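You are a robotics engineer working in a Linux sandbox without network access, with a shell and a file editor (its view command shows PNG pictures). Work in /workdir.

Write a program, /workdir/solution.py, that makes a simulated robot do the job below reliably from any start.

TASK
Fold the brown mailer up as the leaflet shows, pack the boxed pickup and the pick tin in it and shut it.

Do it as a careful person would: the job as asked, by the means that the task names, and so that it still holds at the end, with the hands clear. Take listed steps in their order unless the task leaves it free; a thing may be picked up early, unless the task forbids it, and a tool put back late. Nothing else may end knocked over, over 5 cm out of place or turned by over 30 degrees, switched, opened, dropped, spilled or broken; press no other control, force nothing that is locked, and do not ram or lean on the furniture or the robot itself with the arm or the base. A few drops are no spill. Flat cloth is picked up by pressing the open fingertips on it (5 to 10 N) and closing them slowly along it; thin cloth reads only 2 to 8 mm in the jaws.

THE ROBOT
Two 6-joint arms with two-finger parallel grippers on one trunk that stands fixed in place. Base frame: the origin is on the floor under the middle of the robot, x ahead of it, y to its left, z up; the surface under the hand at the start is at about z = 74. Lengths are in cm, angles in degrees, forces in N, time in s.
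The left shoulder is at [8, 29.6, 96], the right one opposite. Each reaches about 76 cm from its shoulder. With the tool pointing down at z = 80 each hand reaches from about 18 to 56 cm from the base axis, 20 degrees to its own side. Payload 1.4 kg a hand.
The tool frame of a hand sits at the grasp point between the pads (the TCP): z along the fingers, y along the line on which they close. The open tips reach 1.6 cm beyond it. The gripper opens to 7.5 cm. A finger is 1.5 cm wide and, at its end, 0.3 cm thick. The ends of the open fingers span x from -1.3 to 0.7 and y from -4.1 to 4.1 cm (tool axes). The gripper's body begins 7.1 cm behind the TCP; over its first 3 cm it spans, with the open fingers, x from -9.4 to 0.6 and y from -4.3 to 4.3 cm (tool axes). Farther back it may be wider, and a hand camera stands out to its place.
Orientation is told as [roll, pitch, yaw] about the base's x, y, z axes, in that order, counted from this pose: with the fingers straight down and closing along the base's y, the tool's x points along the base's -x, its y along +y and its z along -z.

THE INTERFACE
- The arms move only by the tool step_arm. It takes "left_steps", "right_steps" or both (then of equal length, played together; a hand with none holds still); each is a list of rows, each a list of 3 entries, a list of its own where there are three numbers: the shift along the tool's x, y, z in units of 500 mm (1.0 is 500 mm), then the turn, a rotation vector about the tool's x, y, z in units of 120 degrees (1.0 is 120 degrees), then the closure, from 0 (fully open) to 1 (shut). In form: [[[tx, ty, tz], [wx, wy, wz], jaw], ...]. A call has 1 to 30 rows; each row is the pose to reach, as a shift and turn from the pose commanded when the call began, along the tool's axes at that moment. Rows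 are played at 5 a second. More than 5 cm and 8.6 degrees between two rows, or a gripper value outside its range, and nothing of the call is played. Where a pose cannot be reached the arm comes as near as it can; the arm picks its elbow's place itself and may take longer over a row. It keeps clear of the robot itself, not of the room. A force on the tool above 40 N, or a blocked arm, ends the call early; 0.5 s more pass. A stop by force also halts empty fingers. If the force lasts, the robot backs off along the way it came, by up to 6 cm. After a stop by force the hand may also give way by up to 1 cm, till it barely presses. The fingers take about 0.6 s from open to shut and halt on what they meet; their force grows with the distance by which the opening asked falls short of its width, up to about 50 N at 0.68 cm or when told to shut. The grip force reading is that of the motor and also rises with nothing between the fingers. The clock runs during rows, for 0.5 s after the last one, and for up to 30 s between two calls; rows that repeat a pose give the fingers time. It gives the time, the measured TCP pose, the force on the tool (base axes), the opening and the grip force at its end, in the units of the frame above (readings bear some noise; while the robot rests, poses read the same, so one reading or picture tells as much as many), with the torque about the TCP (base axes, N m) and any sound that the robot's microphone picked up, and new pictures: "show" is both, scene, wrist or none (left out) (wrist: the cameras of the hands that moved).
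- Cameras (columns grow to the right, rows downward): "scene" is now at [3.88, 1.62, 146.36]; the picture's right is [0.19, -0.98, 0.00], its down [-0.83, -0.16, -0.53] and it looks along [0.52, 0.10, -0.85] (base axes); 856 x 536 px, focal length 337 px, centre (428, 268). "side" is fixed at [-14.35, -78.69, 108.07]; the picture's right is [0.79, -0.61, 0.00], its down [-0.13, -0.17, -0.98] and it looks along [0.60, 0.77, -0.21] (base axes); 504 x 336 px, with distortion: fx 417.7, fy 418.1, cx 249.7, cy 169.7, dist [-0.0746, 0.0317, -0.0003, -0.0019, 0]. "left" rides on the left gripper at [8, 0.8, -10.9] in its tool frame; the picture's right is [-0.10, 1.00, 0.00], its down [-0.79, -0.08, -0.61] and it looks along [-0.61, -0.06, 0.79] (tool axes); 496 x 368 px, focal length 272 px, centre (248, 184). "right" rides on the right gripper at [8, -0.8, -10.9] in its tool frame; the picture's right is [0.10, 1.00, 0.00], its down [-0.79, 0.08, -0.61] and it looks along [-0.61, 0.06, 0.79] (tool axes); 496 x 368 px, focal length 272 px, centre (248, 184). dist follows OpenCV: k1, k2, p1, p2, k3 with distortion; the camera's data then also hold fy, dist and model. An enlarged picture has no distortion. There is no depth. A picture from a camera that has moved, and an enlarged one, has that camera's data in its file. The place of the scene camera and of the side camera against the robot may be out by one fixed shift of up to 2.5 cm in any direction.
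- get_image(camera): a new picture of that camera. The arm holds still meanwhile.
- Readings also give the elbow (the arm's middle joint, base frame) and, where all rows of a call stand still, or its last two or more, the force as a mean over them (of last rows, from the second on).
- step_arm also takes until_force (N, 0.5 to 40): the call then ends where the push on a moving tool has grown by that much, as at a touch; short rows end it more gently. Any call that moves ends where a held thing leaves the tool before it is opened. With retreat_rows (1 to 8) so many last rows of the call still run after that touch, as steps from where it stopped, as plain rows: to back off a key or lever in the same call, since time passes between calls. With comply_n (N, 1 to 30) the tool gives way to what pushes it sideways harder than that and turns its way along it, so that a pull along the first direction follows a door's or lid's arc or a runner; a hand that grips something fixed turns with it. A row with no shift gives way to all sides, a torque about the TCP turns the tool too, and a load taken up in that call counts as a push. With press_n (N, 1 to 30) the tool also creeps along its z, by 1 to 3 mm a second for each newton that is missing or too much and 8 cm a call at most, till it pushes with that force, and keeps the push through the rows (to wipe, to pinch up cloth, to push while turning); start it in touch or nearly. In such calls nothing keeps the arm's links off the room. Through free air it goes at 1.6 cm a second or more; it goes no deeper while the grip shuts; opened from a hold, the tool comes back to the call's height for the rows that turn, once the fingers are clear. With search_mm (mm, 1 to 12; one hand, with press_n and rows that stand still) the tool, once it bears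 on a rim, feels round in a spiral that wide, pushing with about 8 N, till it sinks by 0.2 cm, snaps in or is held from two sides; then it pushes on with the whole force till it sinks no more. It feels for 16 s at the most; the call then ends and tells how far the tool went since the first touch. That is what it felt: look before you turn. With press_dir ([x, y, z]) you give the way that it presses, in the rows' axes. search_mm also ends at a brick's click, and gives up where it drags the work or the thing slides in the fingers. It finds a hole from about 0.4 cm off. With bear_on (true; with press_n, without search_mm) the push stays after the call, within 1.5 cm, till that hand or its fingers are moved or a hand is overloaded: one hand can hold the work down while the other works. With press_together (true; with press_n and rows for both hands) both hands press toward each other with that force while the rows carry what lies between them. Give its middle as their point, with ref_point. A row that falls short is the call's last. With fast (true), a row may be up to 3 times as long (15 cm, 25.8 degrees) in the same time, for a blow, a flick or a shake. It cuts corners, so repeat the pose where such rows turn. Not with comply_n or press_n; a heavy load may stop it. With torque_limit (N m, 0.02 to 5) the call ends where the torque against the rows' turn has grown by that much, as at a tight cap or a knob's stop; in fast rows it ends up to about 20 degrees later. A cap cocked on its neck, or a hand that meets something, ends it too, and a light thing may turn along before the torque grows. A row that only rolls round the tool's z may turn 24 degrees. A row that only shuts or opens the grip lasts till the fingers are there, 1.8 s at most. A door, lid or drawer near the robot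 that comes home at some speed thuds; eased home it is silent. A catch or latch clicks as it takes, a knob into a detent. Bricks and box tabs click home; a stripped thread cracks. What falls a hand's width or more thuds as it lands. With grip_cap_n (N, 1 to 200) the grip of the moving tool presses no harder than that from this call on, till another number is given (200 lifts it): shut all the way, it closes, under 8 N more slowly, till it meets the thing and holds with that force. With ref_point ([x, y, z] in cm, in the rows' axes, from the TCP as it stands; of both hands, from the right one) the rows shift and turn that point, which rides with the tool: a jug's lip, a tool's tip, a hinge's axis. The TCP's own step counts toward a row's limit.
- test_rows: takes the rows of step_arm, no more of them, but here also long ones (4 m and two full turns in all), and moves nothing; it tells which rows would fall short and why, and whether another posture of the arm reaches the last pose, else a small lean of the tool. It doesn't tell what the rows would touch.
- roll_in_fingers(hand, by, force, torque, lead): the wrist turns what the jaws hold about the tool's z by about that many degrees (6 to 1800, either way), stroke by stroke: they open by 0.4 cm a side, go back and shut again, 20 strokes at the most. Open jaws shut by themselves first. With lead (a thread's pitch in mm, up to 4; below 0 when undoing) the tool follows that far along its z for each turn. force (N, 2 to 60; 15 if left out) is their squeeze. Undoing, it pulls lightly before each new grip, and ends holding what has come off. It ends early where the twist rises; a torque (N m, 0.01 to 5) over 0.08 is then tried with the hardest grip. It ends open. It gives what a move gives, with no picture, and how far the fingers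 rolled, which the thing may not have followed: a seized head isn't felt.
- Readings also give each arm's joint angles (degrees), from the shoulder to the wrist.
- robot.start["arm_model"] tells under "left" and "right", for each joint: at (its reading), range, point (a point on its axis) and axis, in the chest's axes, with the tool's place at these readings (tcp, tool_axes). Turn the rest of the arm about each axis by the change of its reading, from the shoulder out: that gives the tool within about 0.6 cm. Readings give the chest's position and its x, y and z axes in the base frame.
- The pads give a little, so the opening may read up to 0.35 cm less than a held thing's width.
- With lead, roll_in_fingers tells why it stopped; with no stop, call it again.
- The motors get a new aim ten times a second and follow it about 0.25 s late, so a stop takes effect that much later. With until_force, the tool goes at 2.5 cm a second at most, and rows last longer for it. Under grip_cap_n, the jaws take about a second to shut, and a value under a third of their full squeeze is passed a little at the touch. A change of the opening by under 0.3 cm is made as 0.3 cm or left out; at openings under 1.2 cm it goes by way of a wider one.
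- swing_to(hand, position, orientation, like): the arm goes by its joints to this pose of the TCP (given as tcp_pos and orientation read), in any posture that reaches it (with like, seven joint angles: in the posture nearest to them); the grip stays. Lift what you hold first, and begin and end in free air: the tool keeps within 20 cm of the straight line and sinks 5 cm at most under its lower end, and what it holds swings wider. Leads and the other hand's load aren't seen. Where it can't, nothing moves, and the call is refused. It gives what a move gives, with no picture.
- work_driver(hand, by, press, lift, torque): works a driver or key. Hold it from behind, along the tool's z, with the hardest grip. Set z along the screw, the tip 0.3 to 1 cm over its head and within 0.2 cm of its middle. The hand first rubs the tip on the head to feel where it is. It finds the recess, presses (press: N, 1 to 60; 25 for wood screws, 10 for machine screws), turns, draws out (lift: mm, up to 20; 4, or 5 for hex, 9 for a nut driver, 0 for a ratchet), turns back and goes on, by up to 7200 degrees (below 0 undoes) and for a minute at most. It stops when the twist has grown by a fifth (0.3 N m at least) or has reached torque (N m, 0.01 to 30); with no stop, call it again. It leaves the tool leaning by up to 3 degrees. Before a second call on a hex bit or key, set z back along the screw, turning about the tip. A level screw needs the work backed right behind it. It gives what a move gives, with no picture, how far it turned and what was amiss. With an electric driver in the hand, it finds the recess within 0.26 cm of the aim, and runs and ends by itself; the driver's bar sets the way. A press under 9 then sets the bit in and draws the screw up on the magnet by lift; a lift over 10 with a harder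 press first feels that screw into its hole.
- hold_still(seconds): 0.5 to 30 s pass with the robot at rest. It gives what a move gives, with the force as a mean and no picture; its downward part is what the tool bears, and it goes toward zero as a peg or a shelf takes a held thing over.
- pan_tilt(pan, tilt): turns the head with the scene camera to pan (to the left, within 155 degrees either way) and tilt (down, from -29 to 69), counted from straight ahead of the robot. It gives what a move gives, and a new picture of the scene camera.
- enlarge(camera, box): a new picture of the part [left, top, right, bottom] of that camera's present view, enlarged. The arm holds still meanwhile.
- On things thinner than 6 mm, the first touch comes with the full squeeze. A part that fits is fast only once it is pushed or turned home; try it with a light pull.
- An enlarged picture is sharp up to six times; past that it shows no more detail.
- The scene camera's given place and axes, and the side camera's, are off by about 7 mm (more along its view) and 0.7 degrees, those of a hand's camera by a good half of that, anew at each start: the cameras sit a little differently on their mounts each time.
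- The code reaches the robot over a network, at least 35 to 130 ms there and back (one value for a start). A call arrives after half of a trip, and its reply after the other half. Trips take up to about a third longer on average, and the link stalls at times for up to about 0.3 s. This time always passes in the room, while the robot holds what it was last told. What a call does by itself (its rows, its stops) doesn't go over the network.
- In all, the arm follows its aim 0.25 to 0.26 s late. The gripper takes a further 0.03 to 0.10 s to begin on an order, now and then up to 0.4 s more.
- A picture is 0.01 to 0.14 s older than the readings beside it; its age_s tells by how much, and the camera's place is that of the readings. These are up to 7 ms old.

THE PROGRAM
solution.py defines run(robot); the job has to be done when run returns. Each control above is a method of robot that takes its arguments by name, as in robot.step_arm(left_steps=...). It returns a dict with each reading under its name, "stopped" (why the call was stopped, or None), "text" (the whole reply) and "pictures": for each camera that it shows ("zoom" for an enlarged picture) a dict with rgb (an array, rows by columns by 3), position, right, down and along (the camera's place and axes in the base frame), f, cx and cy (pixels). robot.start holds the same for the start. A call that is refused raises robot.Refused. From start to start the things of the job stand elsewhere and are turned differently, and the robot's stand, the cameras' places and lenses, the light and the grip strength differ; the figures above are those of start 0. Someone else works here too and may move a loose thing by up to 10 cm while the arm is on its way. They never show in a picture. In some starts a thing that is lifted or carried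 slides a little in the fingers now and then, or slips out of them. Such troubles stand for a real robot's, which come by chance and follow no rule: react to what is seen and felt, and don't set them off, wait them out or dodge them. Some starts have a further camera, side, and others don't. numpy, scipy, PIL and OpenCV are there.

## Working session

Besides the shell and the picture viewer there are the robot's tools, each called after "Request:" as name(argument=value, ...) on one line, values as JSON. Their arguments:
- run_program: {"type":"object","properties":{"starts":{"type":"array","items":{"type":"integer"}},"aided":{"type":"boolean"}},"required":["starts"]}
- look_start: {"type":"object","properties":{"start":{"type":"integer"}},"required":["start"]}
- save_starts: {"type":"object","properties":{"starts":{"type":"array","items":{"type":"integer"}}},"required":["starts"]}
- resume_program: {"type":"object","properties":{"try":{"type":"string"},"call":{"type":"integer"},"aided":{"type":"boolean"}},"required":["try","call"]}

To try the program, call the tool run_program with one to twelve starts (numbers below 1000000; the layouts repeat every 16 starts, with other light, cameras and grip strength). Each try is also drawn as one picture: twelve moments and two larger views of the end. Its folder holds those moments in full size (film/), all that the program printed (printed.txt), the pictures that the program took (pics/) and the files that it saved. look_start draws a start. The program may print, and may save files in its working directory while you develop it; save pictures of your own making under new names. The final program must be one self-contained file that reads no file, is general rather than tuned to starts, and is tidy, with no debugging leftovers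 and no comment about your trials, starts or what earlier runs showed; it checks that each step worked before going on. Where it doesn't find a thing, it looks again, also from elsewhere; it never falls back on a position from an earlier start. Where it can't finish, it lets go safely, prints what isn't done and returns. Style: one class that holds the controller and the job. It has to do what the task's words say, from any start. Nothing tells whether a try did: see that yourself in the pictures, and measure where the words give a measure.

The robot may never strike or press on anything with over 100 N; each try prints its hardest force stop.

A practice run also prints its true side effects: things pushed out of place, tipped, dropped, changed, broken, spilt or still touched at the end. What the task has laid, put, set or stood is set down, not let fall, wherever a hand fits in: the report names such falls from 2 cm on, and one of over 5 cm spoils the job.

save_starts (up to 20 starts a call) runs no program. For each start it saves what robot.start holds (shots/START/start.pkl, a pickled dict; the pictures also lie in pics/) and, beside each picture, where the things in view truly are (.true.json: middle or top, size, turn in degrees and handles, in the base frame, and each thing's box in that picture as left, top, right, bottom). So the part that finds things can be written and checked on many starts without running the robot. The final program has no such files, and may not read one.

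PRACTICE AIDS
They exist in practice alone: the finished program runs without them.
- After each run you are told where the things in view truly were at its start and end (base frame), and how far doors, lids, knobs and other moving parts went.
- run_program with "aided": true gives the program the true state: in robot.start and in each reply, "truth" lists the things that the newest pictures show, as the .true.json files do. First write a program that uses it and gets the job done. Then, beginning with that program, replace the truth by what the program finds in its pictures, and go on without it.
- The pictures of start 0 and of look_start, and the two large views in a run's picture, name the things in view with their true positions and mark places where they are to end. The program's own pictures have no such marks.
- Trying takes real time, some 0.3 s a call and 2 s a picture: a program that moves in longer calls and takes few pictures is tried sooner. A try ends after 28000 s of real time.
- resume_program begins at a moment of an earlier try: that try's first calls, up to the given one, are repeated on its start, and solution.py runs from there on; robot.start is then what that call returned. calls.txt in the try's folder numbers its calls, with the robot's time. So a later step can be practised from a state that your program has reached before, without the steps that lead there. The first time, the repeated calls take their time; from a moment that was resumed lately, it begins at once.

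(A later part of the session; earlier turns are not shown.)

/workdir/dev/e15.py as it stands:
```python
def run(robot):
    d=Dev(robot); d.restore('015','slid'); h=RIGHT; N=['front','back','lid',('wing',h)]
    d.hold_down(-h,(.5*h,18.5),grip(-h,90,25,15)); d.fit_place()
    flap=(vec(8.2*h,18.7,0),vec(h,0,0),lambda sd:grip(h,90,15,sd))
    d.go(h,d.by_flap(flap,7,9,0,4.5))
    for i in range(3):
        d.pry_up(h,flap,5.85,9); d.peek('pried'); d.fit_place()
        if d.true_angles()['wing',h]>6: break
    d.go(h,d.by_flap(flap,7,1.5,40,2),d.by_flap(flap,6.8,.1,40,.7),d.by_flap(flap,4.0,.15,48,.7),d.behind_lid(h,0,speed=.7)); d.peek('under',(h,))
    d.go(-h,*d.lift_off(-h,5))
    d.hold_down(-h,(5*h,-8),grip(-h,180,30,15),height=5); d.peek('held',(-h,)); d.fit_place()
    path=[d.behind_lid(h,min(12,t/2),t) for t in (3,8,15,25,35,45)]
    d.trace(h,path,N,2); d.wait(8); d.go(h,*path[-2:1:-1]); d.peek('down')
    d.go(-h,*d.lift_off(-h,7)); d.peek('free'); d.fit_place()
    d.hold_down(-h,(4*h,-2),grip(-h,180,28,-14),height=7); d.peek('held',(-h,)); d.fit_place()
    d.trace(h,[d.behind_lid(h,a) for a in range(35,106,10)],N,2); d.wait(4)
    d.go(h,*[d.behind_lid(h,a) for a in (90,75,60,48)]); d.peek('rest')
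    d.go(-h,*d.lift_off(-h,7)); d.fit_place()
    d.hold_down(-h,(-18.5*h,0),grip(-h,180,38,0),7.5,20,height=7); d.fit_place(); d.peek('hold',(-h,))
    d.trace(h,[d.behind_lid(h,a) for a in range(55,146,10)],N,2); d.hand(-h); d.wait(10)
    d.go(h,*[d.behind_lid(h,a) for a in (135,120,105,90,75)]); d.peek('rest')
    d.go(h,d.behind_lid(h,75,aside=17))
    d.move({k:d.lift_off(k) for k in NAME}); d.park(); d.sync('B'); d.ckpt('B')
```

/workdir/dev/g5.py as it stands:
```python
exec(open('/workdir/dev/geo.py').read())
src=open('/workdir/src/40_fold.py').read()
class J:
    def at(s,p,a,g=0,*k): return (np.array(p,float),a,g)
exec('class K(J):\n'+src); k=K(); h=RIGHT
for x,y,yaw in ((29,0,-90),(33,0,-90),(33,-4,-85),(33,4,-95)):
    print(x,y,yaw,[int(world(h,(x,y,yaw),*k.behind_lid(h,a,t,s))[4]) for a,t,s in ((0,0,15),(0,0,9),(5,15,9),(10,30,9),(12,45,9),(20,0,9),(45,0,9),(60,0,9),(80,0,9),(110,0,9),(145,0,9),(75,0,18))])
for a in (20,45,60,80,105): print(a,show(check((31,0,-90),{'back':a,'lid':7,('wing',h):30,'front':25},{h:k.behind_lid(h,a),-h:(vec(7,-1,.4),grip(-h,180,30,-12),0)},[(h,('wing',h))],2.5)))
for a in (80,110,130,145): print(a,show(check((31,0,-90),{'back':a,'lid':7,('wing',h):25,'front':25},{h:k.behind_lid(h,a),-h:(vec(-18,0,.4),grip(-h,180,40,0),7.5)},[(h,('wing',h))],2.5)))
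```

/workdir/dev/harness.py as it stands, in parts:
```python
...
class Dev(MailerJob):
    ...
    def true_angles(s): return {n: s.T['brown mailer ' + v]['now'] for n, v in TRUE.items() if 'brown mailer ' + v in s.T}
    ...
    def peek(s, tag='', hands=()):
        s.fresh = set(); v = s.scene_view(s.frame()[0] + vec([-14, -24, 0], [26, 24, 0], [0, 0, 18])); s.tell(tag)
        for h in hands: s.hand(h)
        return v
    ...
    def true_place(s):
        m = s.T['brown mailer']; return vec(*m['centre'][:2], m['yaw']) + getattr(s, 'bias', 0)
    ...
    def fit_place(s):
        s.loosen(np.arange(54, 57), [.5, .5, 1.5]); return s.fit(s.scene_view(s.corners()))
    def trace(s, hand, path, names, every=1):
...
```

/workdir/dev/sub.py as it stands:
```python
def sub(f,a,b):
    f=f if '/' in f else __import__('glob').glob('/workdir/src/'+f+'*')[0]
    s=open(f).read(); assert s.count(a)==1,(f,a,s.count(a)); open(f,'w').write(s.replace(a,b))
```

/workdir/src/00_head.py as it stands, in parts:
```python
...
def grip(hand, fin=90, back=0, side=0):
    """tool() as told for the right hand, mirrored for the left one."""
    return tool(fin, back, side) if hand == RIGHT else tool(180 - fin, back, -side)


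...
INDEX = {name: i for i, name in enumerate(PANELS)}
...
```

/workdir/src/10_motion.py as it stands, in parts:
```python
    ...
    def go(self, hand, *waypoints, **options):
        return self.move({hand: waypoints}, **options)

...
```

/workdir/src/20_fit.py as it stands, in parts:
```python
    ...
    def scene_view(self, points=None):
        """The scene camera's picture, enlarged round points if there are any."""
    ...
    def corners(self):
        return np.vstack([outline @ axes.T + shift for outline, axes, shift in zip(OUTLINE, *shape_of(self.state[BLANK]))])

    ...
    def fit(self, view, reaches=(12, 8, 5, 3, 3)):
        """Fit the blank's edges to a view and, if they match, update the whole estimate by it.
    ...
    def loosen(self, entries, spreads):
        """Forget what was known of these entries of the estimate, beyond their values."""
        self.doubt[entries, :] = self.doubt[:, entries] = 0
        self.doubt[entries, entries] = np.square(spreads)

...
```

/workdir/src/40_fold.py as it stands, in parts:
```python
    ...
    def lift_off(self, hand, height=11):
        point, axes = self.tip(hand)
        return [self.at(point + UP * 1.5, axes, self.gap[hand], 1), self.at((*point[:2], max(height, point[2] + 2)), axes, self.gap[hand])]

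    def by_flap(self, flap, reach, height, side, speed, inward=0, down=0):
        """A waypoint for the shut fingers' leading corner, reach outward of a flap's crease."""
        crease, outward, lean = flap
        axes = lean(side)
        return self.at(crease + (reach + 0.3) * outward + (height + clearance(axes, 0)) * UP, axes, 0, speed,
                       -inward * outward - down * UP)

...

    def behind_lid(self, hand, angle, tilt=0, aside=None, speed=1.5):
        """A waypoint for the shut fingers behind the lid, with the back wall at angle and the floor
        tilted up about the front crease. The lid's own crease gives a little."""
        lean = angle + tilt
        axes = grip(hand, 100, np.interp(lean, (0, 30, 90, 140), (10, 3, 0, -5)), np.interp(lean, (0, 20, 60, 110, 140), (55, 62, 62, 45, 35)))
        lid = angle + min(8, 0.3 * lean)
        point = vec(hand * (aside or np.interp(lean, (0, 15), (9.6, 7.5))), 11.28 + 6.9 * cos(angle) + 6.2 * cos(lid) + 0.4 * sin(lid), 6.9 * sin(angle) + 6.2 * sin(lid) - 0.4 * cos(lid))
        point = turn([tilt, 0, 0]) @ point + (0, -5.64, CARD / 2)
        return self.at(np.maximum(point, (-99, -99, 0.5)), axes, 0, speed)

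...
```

View /tmp/a.png

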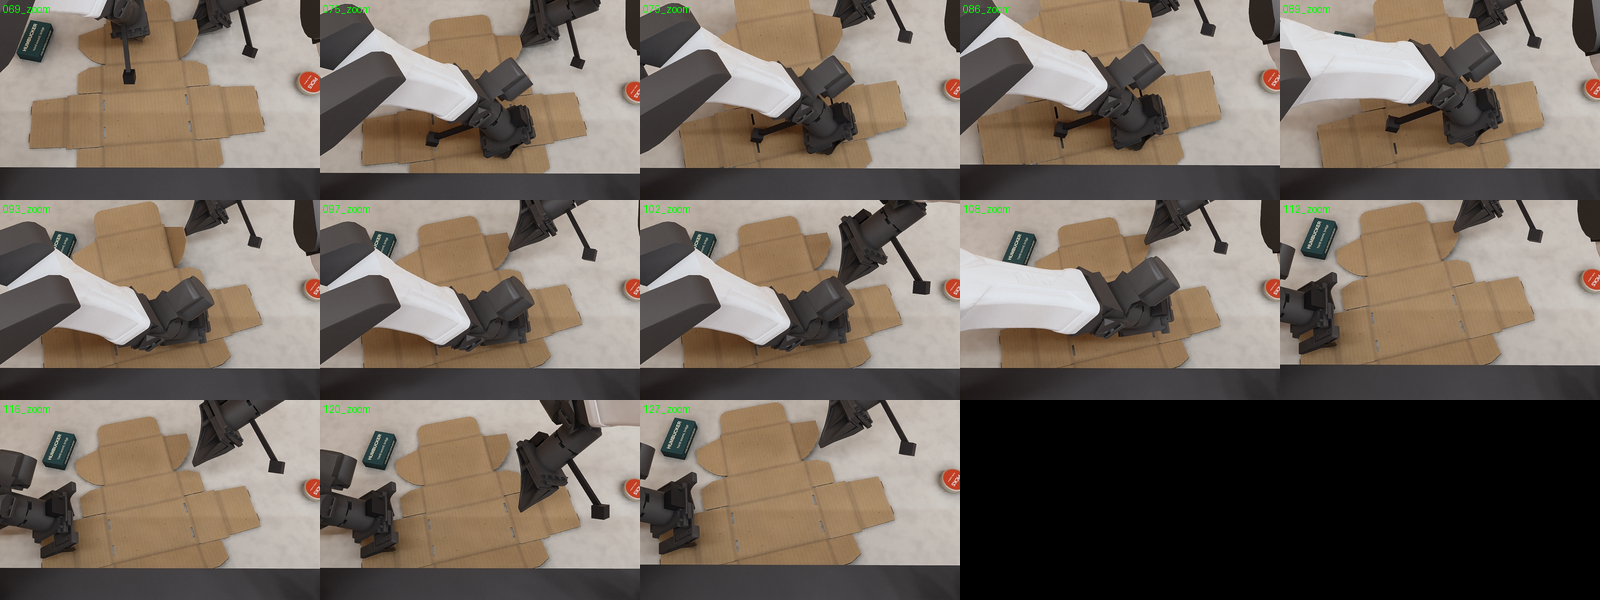

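```bash
cd /workdir
python3 - <<'EOF'
exec(open('dev/sub.py').read())
sub('40',"np.interp(lean, (0, 30, 90, 140), (10, 3, 0, -5)), np.interp(lean, (0, 20, 60, 110, 140), (55, 62, 62, 45, 35)))","np.interp(lean, (0, 30, 90, 140), (10, 7, 2, -5)), np.interp(lean, (45, 75, 110, 140), (78, 65, 45, 35)))")
sub('40',"grip(hand, 100, np.interp(lean","grip(hand, 90, np.interp(lean")
sub('40',"(aside or np.interp(lean, (0, 15), (9.6, 7.5)))","aside")
sub('40',"aside=None, speed=1.5","aside=7, speed=1.5")
sub('40',"np.maximum(point, (-99, -99, 0.5))","point")
sub('dev/harness.py',"s.loosen(np.arange(54, 57), [.5, .5, 1.5]); return s.fit(s.scene_view(s.corners()))","""v = s.scene_view(s.corners())
        for n, a in s.true_angles().items(): s.state[56 + INDEX[n]] = a
        if s.T['brown mailer']['tilt'] < 2: s.state[54:57] = s.true_place()
        s.loosen(np.arange(54, 57), [.5, .5, 1.5]); return s.fit(v)""")
sub('dev/e15.py',"d.by_flap(flap,4.0,.15,48,.7),d.behind_lid(h,0,speed=.7)); d.peek('under',(h,))","d.by_flap(flap,4.4,.1,52,.7),d.by_flap(flap,4.7,.1,55,.7)); d.peek('under',(h,))")
sub('dev/e15.py',"path=[d.behind_lid(h,min(12,t/2),t) for t in (3,8,15,25,35,45)]","d.go(h,d.behind_lid(h,2,5,12.3,1),d.behind_lid(h,3,6,7,1)); d.peek('in',(h,))\n    path=[d.behind_lid(h,min(10,t/2),t) for t in (8,15,22,30,38,45)]")
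sub('dev/e15.py',"d.go(-h,*d.lift_off(-h,7)); d.peek('free'); d.fit_place()","d.go(-h,*d.lift_off(-h,7)); d.go(h,d.behind_lid(h,0,14),d.behind_lid(h,0,7)); d.peek('free')")
sub('dev/e15.py',"range(35,106,10)","range(15,106,10)")
sub('dev/g5.py',"((0,0,15),(0,0,9),","((2,5,12),(3,6,7),")
EOF
python3 dev/g5.py; dev/mk e15
```

```text
29 0 -90 [12, 17, 14, 13, 17, 14, 13, 18, 27, 44, 35, 23]
33 0 -90 [12, 17, 14, 13, 17, 14, 13, 18, 27, 44, 45, 23]
33 -4 -85 [9, 11, 10, 10, 15, 10, 10, 16, 25, 43, 49, 13]
33 4 -95 [18, 23, 20, 20, 23, 20, 19, 24, 32, 48, 43, 23]
20 R:lid/tip=-0.1 R:Rw/body=1.7 R:table/body=1.9 R:tuck/finger=2.4
45 R:lid/tip=-0.1 R:Rw/body=1.6
60 R:lid/tip=-0.1 R:Rw/body=1.9
80 R:lid/tip=-0.1
105 L:tuck/arm=-3.7 hands:tip/body=-0.6 R:lid/tip=-0.1 L:Rw/body=-0.1 L:lid/body=0.1 R:tuck/finger=1.9
80 R:lid/tip=-0.1 L:table/camera=2.2 R:Rw/body=2.4
110 R:lid/tip=-0.1 R:tuck/finger=2.1 L:Lw/body=2.2 L:table/camera=2.2
130 R:lid/tip=-0.1 L:Lw/finger=0.8 L:table/camera=2.2
145 R:lid/tip=-0.1 R:deck/camera=1.1 L:table/camera=2.2 L:Lw/finger=2.4
```

```bash
cd /workdir; ls; ls src dev; wc -l src/* dev/*.py
```

```text
__pycache__
dev
pics
runs
shots
solution.py
src
start0
dev:
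calfit.py
calfit2.py
e1.py
e10.py
e11.py
e12.py
e13.py
e14.py
e15.py
e2.py
e3.py
e4.py
e5.py
e6.py
e7.py
e8.py
e9.py
flatfit.py
g1.py
g2.py
g3.py
g4.py
g5.py
geo.py
harness.py
k1.py
l
lib0.py
mk
mont.py
sub.py
t1.py
tail.py
tips.py
tops.py
util.py

src:
00_head.py
10_motion.py
20_fit.py
30_setup.py
40_fold.py
  271 src/00_head.py
   86 src/10_motion.py
  170 src/20_fit.py
   46 src/30_setup.py
   80 src/40_fold.py
   40 dev/calfit.py
   31 dev/calfit2.py
   17 dev/e1.py
   14 dev/e10.py
   19 dev/e11.py
   23 dev/e12.py
   17 dev/e13.py
   22 dev/e14.py
   24 dev/e15.py
   22 dev/e2.py
   26 dev/e3.py
   19 dev/e4.py
   15 dev/e5.py
   14 dev/e6.py
   20 dev/e7.py
   28 dev/e8.py
   11 dev/e9.py
   77 dev/flatfit.py
   15 dev/g1.py
   16 dev/g2.py
   12 dev/g3.py
    7 dev/g4.py
    9 dev/g5.py
   58 dev/geo.py
   76 dev/harness.py
   18 dev/k1.py
   84 dev/lib0.py
   13 dev/mont.py
    3 dev/sub.py
   20 dev/t1.py
    5 dev/tail.py
   21 dev/tips.py
   14 dev/tops.py
   18 dev/util.py
 1481 total
```

```bash
cd /workdir; cat src/00_head.py src/10_motion.py
```

```text
"""Fold the brown mailer, pack the boxed pickup and the pick tin in it, and shut it.

Lengths are in cm and angles in degrees. The mailer's frame has its origin on the table under the
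middle of the floor panel, X to the right, Y toward the lid and Z up.
"""
from collections import namedtuple

import cv2
import numpy as np
from scipy.spatial.transform import Rotation

RIGHT, LEFT = 1, -1
NAME = {RIGHT: 'right', LEFT: 'left'}
TABLE = 74.0
UP = np.array([0.0, 0.0, 1.0])
FINGERS_DOWN = np.diag([-1.0, 1.0, -1.0])
TIP = np.array([0.1, 0.0, 1.6])
CAMERA = np.array([8.0, 0.0, -12.5])  # from the fingertips
DECK_EDGE = 18.5  # the nearest that a hand's camera may come, for the robot's own body
OPEN = 7.5
CARD = 0.3

# A waypoint of the fingertips: speed is in cm a row, force is what they are to push with there.
Way = namedtuple('Way', 'point axes gap speed force', defaults=(0.0, 3.0, (0, 0, 0)))


def vec(*values):
    return np.array(values, float)


def unit(v):
    return v / (np.linalg.norm(v, axis=-1, keepdims=True) + 1e-12)


def turn(v):
    return cv2.Rodrigues(np.radians(np.asarray(v, float)))[0]


def turn_of(matrix):
    return np.degrees(Rotation.from_matrix(matrix).as_rotvec())


def sin(a):
    return np.sin(np.radians(a))


def cos(a):
    return np.cos(np.radians(a))


def atan2(y, x):
    return np.degrees(np.arctan2(y, x))


def wrap(a):
    return (a + 180) % 360 - 180


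def tool(fin=90, back=0, side=0):
    """Fingers down with their broad part toward the heading fin; the wrist then leans away from
    that heading by back, and to the right of it by side."""
    return turn([0, 0, fin]) @ turn([side, 0, 0]) @ turn([0, -back, 0]) @ FINGERS_DOWN


def grip(hand, fin=90, back=0, side=0):
    """tool() as told for the right hand, mirrored for the left one."""
    return tool(fin, back, side) if hand == RIGHT else tool(180 - fin, back, -side)


SQUARE = turn([0, 0, -90])  # the mailer's axes when its lid points away from the robot

# The arm: base turn, upper arm, forearm and wrist link (from the vertical), wrist swing and roll.
UPPER_ARM, FOREARM, WRIST_LINK = 26.4, 25.23, 7.38
WRIST_TO_TCP = vec(4.34, 0, 16.67)
STIFFNESS = vec(250, 300, 220, 15, 14, 9)  # N m a radian
JOINT_STEPS = np.eye(6) + np.pad(np.triu(np.ones((3, 3)), 1), (1, 2))  # how each motor changes those angles


def shoulder(hand):
    return vec(6, -30 * hand, 96)


def joints_of(hand, position, axes):
    """The joint angles for a TCP pose, and how many degrees they keep from the nearest limit."""
    wrist = position - axes @ WRIST_TO_TCP - shoulder(hand)
    heading = atan2(wrist[1], wrist[0])
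    local = turn([0, 0, -heading]) @ axes
    link = atan2(local[0, 2], local[2, 2]) % 360
    swing = -np.degrees(np.arcsin(np.clip(local[1, 2], -1, 1)))
    roll = atan2(local[1, 0], local[1, 1])
    out = np.hypot(wrist[0], wrist[1]) - 2 - WRIST_LINK * sin(link)
    up = wrist[2] - WRIST_LINK * cos(link)
    bend = (out ** 2 + up ** 2 - UPPER_ARM ** 2 - FOREARM ** 2) / (2 * UPPER_ARM * FOREARM)
    elbow = np.degrees(np.arccos(np.clip(bend, -1, 1)))
    upper = atan2(out, up) - atan2(FOREARM * sin(elbow), UPPER_ARM + FOREARM * cos(elbow))
    slack = min(elbow - 12 - 100 * max(bend - 1, 0), 161 - elbow, 88 - abs(link - upper - elbow - 13.75),
                88 - abs(swing), 118 - abs(roll), upper + 88)
    return vec(heading, upper, upper + elbow, link, swing, roll), slack


def pose_of(hand, q):
    out = 2 + UPPER_ARM * sin(q[1]) + FOREARM * sin(q[2]) + WRIST_LINK * sin(q[3])
    up = UPPER_ARM * cos(q[1]) + FOREARM * cos(q[2]) + WRIST_LINK * cos(q[3])
    axes = turn([0, 0, q[0]]) @ turn([0, q[3], 0]) @ turn([q[4], 0, 0]) @ turn([0, 0, q[5]])
    return shoulder(hand) + vec(out * cos(q[0]), out * sin(q[0]), up) + axes @ WRIST_TO_TCP, axes


def turned_by(hand, position, axes, change):
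    """A TCP pose after the motors have turned by change."""
    q, _ = joints_of(hand, position, axes)
    before, after = pose_of(hand, q), pose_of(hand, q + change @ JOINT_STEPS)
    return position + after[0] - before[0], after[1] @ before[1].T @ axes


def pushing(hand, position, axes, force):
    """The command that makes the soft joints push with force when the hand is held at this pose."""
    if not np.any(force):
        return position, axes
    nudged = [turned_by(hand, position, axes, step) for step in np.degrees(1e-4) * np.eye(6)]
    torques = np.array([p - position + (a - axes) @ TIP for p, a in nudged]) / 1e-4 @ force / 100
    return turned_by(hand, position, axes, np.degrees(torques / STIFFNESS))


def easiest(hand, points, options):
    """The first of these tool axes that leaves the arm room at all points, or else the roomiest."""
    def room(axes):
        return min(min(joints_of(hand, point - axes @ TIP, axes)[1], 5 * ((point + axes @ CAMERA)[0] - DECK_EDGE))
                   for point in points)

    return max(options, key=lambda axes: min(room(axes), 15))


def clearance(axes, gap):
    """How far the lowest corner of the fingertips lies below their middle."""
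    return 0.6 * abs(axes[2, 0]) + (gap / 2 + 0.3) * abs(axes[2, 1])


def blank_panels():
    """The flat blank: for each panel its parent, a point of its crease, the way that it extends
    from there, and its convex outline, which begins and ends on the crease."""
    def both_halves(points):
        return points + [(-x, y) for x, y in reversed(points)]

    panels = {
        'floor': (None, (0, 0), (0, 1), both_halves([(9.33, -5.64), (9.33, 5.64)])),
        'front': ('floor', (0, -5.64), (0, -1), both_halves([(9, -5.64), (9, -12.45)])),
        'back': ('floor', (0, 5.64), (0, 1), both_halves([(9, 5.64), (9, 12.54)])),
        'lid': ('back', (0, 12.54), (0, 1), both_halves([(8.2, 12.54), (8.2, 23.53)])),
        'tuck': ('lid', (0, 23.53), (0, 1), both_halves(
            [(7.7, 23.53), (7.7, 27.65), (7.5, 28.5), (7.1, 29.1), (6.5, 29.5), (5.7, 29.65)]))}
    ear = [(9, 5.8), (14.05, 5.8), (14.05, 10.7), (11.6, 12.03), (9, 12.24)]
    wing = [(8.2, 12.7), (10.2, 13.3), (11.4, 14.1), (12.2, 14.9), (14.05, 17.3), (14.05, 20.6), (8.2, 22.8)]
    for s in (RIGHT, LEFT):
        for name, parent, outline in (
                ('front ear', 'front', [(x, -y) for x, y in ear]),
                ('back ear', 'back', ear),
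                ('wing', 'lid', wing),
                ('outer', 'floor', [(9.33, -5.72), (16.23, -5.72), (16.23, 5.72), (9.33, 5.72)]),
                ('top', ('outer', s), [(16.23, -5.28), (16.92, -5.28), (16.92, 5.28), (16.23, 5.28)]),
                ('inner', ('top', s), [(16.92, -5.28), (23.58, -5.02), (23.58, 5.02), (16.92, 5.28)])):
            panels[name, s] = (parent, (s * outline[0][0], 0), (s, 0), [(s * x, y) for x, y in outline])
    return panels


def outline_samples(panels, step=0.45):
    """Points along the panels' edges: the panel, the point and the edge's outward normal."""
    owners, points, normals = [], [], []
    for index, (name, (_, _, _, outline)) in enumerate(panels.items()):
        corners = np.array(outline, float)
        for a, b in zip(corners, np.roll(corners, -1, 0)):
            normal = unit(vec(b[1] - a[1], a[0] - b[0]))
            normal *= np.sign(normal @ (a - corners.mean(0)))
            count = max(1, int(np.linalg.norm(b - a) / step))
            for share in (np.arange(count) + 0.5) / count:
                x, y = a + (b - a) * share
                on_notch = y < -12.4 and abs(x) < 1.3
                on_tab = abs(x) > 23.5 and 1.8 < abs(y) < 4.1
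                if not (on_notch or on_tab):
                    owners.append(index)
                    points.append((x, y, 0))
                    normals.append((*normal, 0))
    return np.array(owners), np.array(points), np.array(normals)


PANELS = blank_panels()
MIDDLE = vec(0, 4.6, 0)  # of the smallest circle round the flat blank
INDEX = {name: i for i, name in enumerate(PANELS)}
PARENT = [INDEX.get(panel[0]) for panel in PANELS.values()]
CREASE = np.array([(*panel[1], 0) for panel in PANELS.values()], float)
CREASE_AXIS = np.cross([(*panel[2], 0) for panel in PANELS.values()], UP)
OUTLINE = [np.array([(x, y, 0) for x, y in panel[3]], float) for panel in PANELS.values()]
EDGE_OWNER, EDGE_POINT, EDGE_NORMAL = outline_samples(PANELS)
CARRIED_BY = np.eye(len(PANELS), dtype=bool)
for _child, _parent in enumerate(PARENT[1:], 1):
    CARRIED_BY[_child] |= CARRIED_BY[_parent]


def shape_of(blank):
    """Each panel's rotation and shift from flat coordinates, for blank = (x, y, yaw, creases...)."""
    turns, shifts = [turn([0, 0, blank[2]])], [vec(blank[0], blank[1], TABLE + CARD / 2)]
    for i, parent in enumerate(PARENT[1:], 1):
        turns.append(turns[parent] @ turn(CREASE_AXIS[i] * blank[2 + i]))
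        shifts.append(shifts[parent] + (turns[parent] - turns[i]) @ CREASE[i])
    return np.array(turns), np.array(shifts)


def panel_hits(shape, eye, points):
    """For rays from eye through points: the nearest panel met, and where (1 is at the point)."""
    nearest, panel = np.full(len(points), np.inf), np.full(len(points), -1)
    for i, (axes, shift) in enumerate(zip(*shape)):
        start, rays = (eye - shift) @ axes, (points - eye) @ axes
        reach = -start[2] / np.where(np.abs(rays[:, 2]) < 1e-9, 1e-9, rays[:, 2])
        hit = start[:2] + reach[:, None] * rays[:, :2]
        corners = OUTLINE[i][:, :2]
        along = np.roll(corners, -1, 0) - corners
        cross = along[:, 0] * (hit[:, 1:] - corners[:, 1]) - along[:, 1] * (hit[:, :1] - corners[:, 0])
        better = ((cross > 0).all(1) | (cross < 0).all(1)) & (reach > 0) & (reach < nearest)
        nearest[better], panel[better] = reach[better], i
    return panel, nearest


def project(view, points):
    local = (np.asarray(points, float) - view['eye']) @ view['axes']
    return view['centre'] + view['f'] * local[..., :2] / np.maximum(local[..., 2:], 0.1)


def unproject(view, pixels, height):
    """Where the rays through pixels meet the level that lies height over the table."""
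    flat = (np.asarray(pixels, float) - view['centre']) / view['f']
    rays = np.concatenate([flat, np.ones_like(flat[..., :1])], -1) @ view['axes'].T
    return view['eye'] + rays * (TABLE + height - view['eye'][2]) / np.minimum(rays[..., 2:], -1e-3)


def sample(image, pixels):
    pixels = np.clip(pixels - 0.5, -9, 9999).astype(np.float32)
    return cv2.remap(image, pixels[..., 0], pixels[..., 1], cv2.INTER_LINEAR,
                     borderMode=cv2.BORDER_CONSTANT, borderValue=(np.nan,) * 4)


# The estimate: each arm's errors (joint zeros, their slopes, its stand, its camera's mount), the
# scene camera's error, and the blank's place and crease angles.
ARM_SPREAD = np.r_[0.7, 1.5, 1.5, 4, 2.5, 3.5, [0.4] * 6, 0.9, 0.9, 0.9, 0.6, 0.8, 0.5, [0.5] * 3, [0.45] * 3]
ARM = {RIGHT: slice(0, 24), LEFT: slice(24, 48)}
SCENE = slice(48, 54)
BLANK = slice(54, 56 + len(PANELS))
WORK_MIDDLE = vec(36, 0, 80)


def true_pose(hand, position, axes, errors):
    """Where a hand truly is when it reads this pose: its joints' zeros are off and its wrist sags."""
    q, _ = joints_of(hand, position, axes)
    middle = vec(45 * hand, 45, 140, 170, 0, 0)
    change = errors[:6] + errors[6:12] * np.radians(q - middle)
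    change[3] += 0.5 * sin(q[3])
    change[4] += 0.3 * sin(q[4]) * cos(q[3])
    position, axes = turned_by(hand, position, axes, change)
    stand = turn(errors[15:18])
    return WORK_MIDDLE + stand @ (position - WORK_MIDDLE) + errors[12:15], stand @ axes


class MailerJob:
    """The controller and the job."""

    def __init__(self, robot):
        self.robot = robot
        self.reading = dict(robot.start)
        self.command = {hand: self.read_pose(hand) for hand in NAME}
        self.gap = {hand: self.reading[NAME[hand] + '_width'] for hand in NAME}
        spread = np.r_[ARM_SPREAD, ARM_SPREAD, [1.5] * 3, [0.7] * 3, 5, 5, 10, [0.2] * (len(PANELS) - 1)]
        self.state, self.doubt = np.zeros(len(spread)), np.diag(spread ** 2)
        self.scene = robot.start['pictures']['scene']

    # ------------------------------------------------------------------ moving

    def call(self, control, **arguments):
        reply = getattr(self.robot, control)(**arguments)
        self.reading.update(reply)
        return reply

    def read_pose(self, hand):
        angles = self.reading[NAME[hand] + '_orientation']
        axes = Rotation.from_euler('xyz', angles, degrees=True).as_matrix() @ FINGERS_DOWN
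        return vec(*self.reading[NAME[hand] + '_tcp_pos']), axes

    def width(self, hand):
        return self.reading[NAME[hand] + '_width']

    def frame(self):
        x, y, yaw = self.state[BLANK][:3]
        return vec(x, y, TABLE), turn([0, 0, yaw])

    def true_tip(self, hand):
        position, axes = true_pose(hand, *self.read_pose(hand), self.state[ARM[hand]])
        return position + axes @ TIP

    def tip(self, hand):
        """The point between a hand's fingertips and the tool's axes, in the mailer's frame."""
        position, axes = true_pose(hand, *self.read_pose(hand), self.state[ARM[hand]])
        origin, frame = self.frame()
        return (position + axes @ TIP - origin) @ frame, frame.T @ axes

    def at(self, point, axes, gap=0.0, speed=3.0, force=(0, 0, 0)):
        """A waypoint that is told in the mailer's frame."""
        origin, frame = self.frame()
        return Way(origin + frame @ point, frame @ axes, gap, speed, frame @ force)

    def aim(self, hand, point, axes):
        """The pose to command so that the fingertips truly come to point."""
        wanted = point - axes @ TIP
        position, turned = wanted, axes
        for _ in range(4):
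            got, got_axes = true_pose(hand, position, turned, self.state[ARM[hand]])
            position, turned = position + wanted - got, axes @ got_axes.T @ turned
        return position, turned

    def rows_to(self, hand, waypoints):
        rows, (position, axes), gap = [], self.command[hand], self.gap[hand]
        for point, new_axes, new_gap, speed, force in waypoints:
            new_position, new_axes = pushing(hand, *self.aim(hand, point, new_axes), force)
            start, end = position + axes @ TIP, new_position + new_axes @ TIP
            twist = turn_of(axes.T @ new_axes)
            count = int(max(np.linalg.norm(end - start) / speed, np.linalg.norm(twist) / min(8, 3 + 2 * speed))) + 1
            for share in np.arange(1, count + 1) / count:
                between = axes @ turn(twist * share)
                rows.append((start + (end - start) * share - between @ TIP, between, gap + (new_gap - gap) * share))
            position, axes, gap = new_position, new_axes, new_gap
        return rows

    def move(self, paths, **options):
        """Play each hand's waypoints, both hands at once. False if the robot stopped on the way."""
        rows = {hand: self.rows_to(hand, waypoints) for hand, waypoints in paths.items()}
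        count = max(map(len, rows.values()))
        for first in range(0, count, 30):
            steps, ends = {}, {}
            for hand, path in rows.items():
                part = (path + path[-1:] * (count - len(path)))[first:first + 30]
                position, axes = self.command[hand]
                steps[NAME[hand] + '_steps'] = [
                    [((p - position) @ axes / 50).tolist(), (turn_of(axes.T @ a) / 120).tolist(),
                     float(np.clip(1 - gap / OPEN, 0, 1))] for p, a, gap in part]
                ends[hand] = part[-1]
            reply = self.call('step_arm', **steps, **options)
            for hand, (position, axes, gap) in ends.items():
                self.command[hand], self.gap[hand] = (position, axes), gap
            if reply['stopped'] or 'out of reach' in reply['text']:
                for hand in NAME if reply['stopped'] else rows:
                    self.command[hand] = self.read_pose(hand)
                return False
        return True

    def go(self, hand, *waypoints, **options):
        return self.move({hand: waypoints}, **options)

    def wait(self, seconds):
        while seconds > 0:
            self.call('hold_still', seconds=float(np.clip(seconds, 0.5, 30)))
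            seconds -= 30
```

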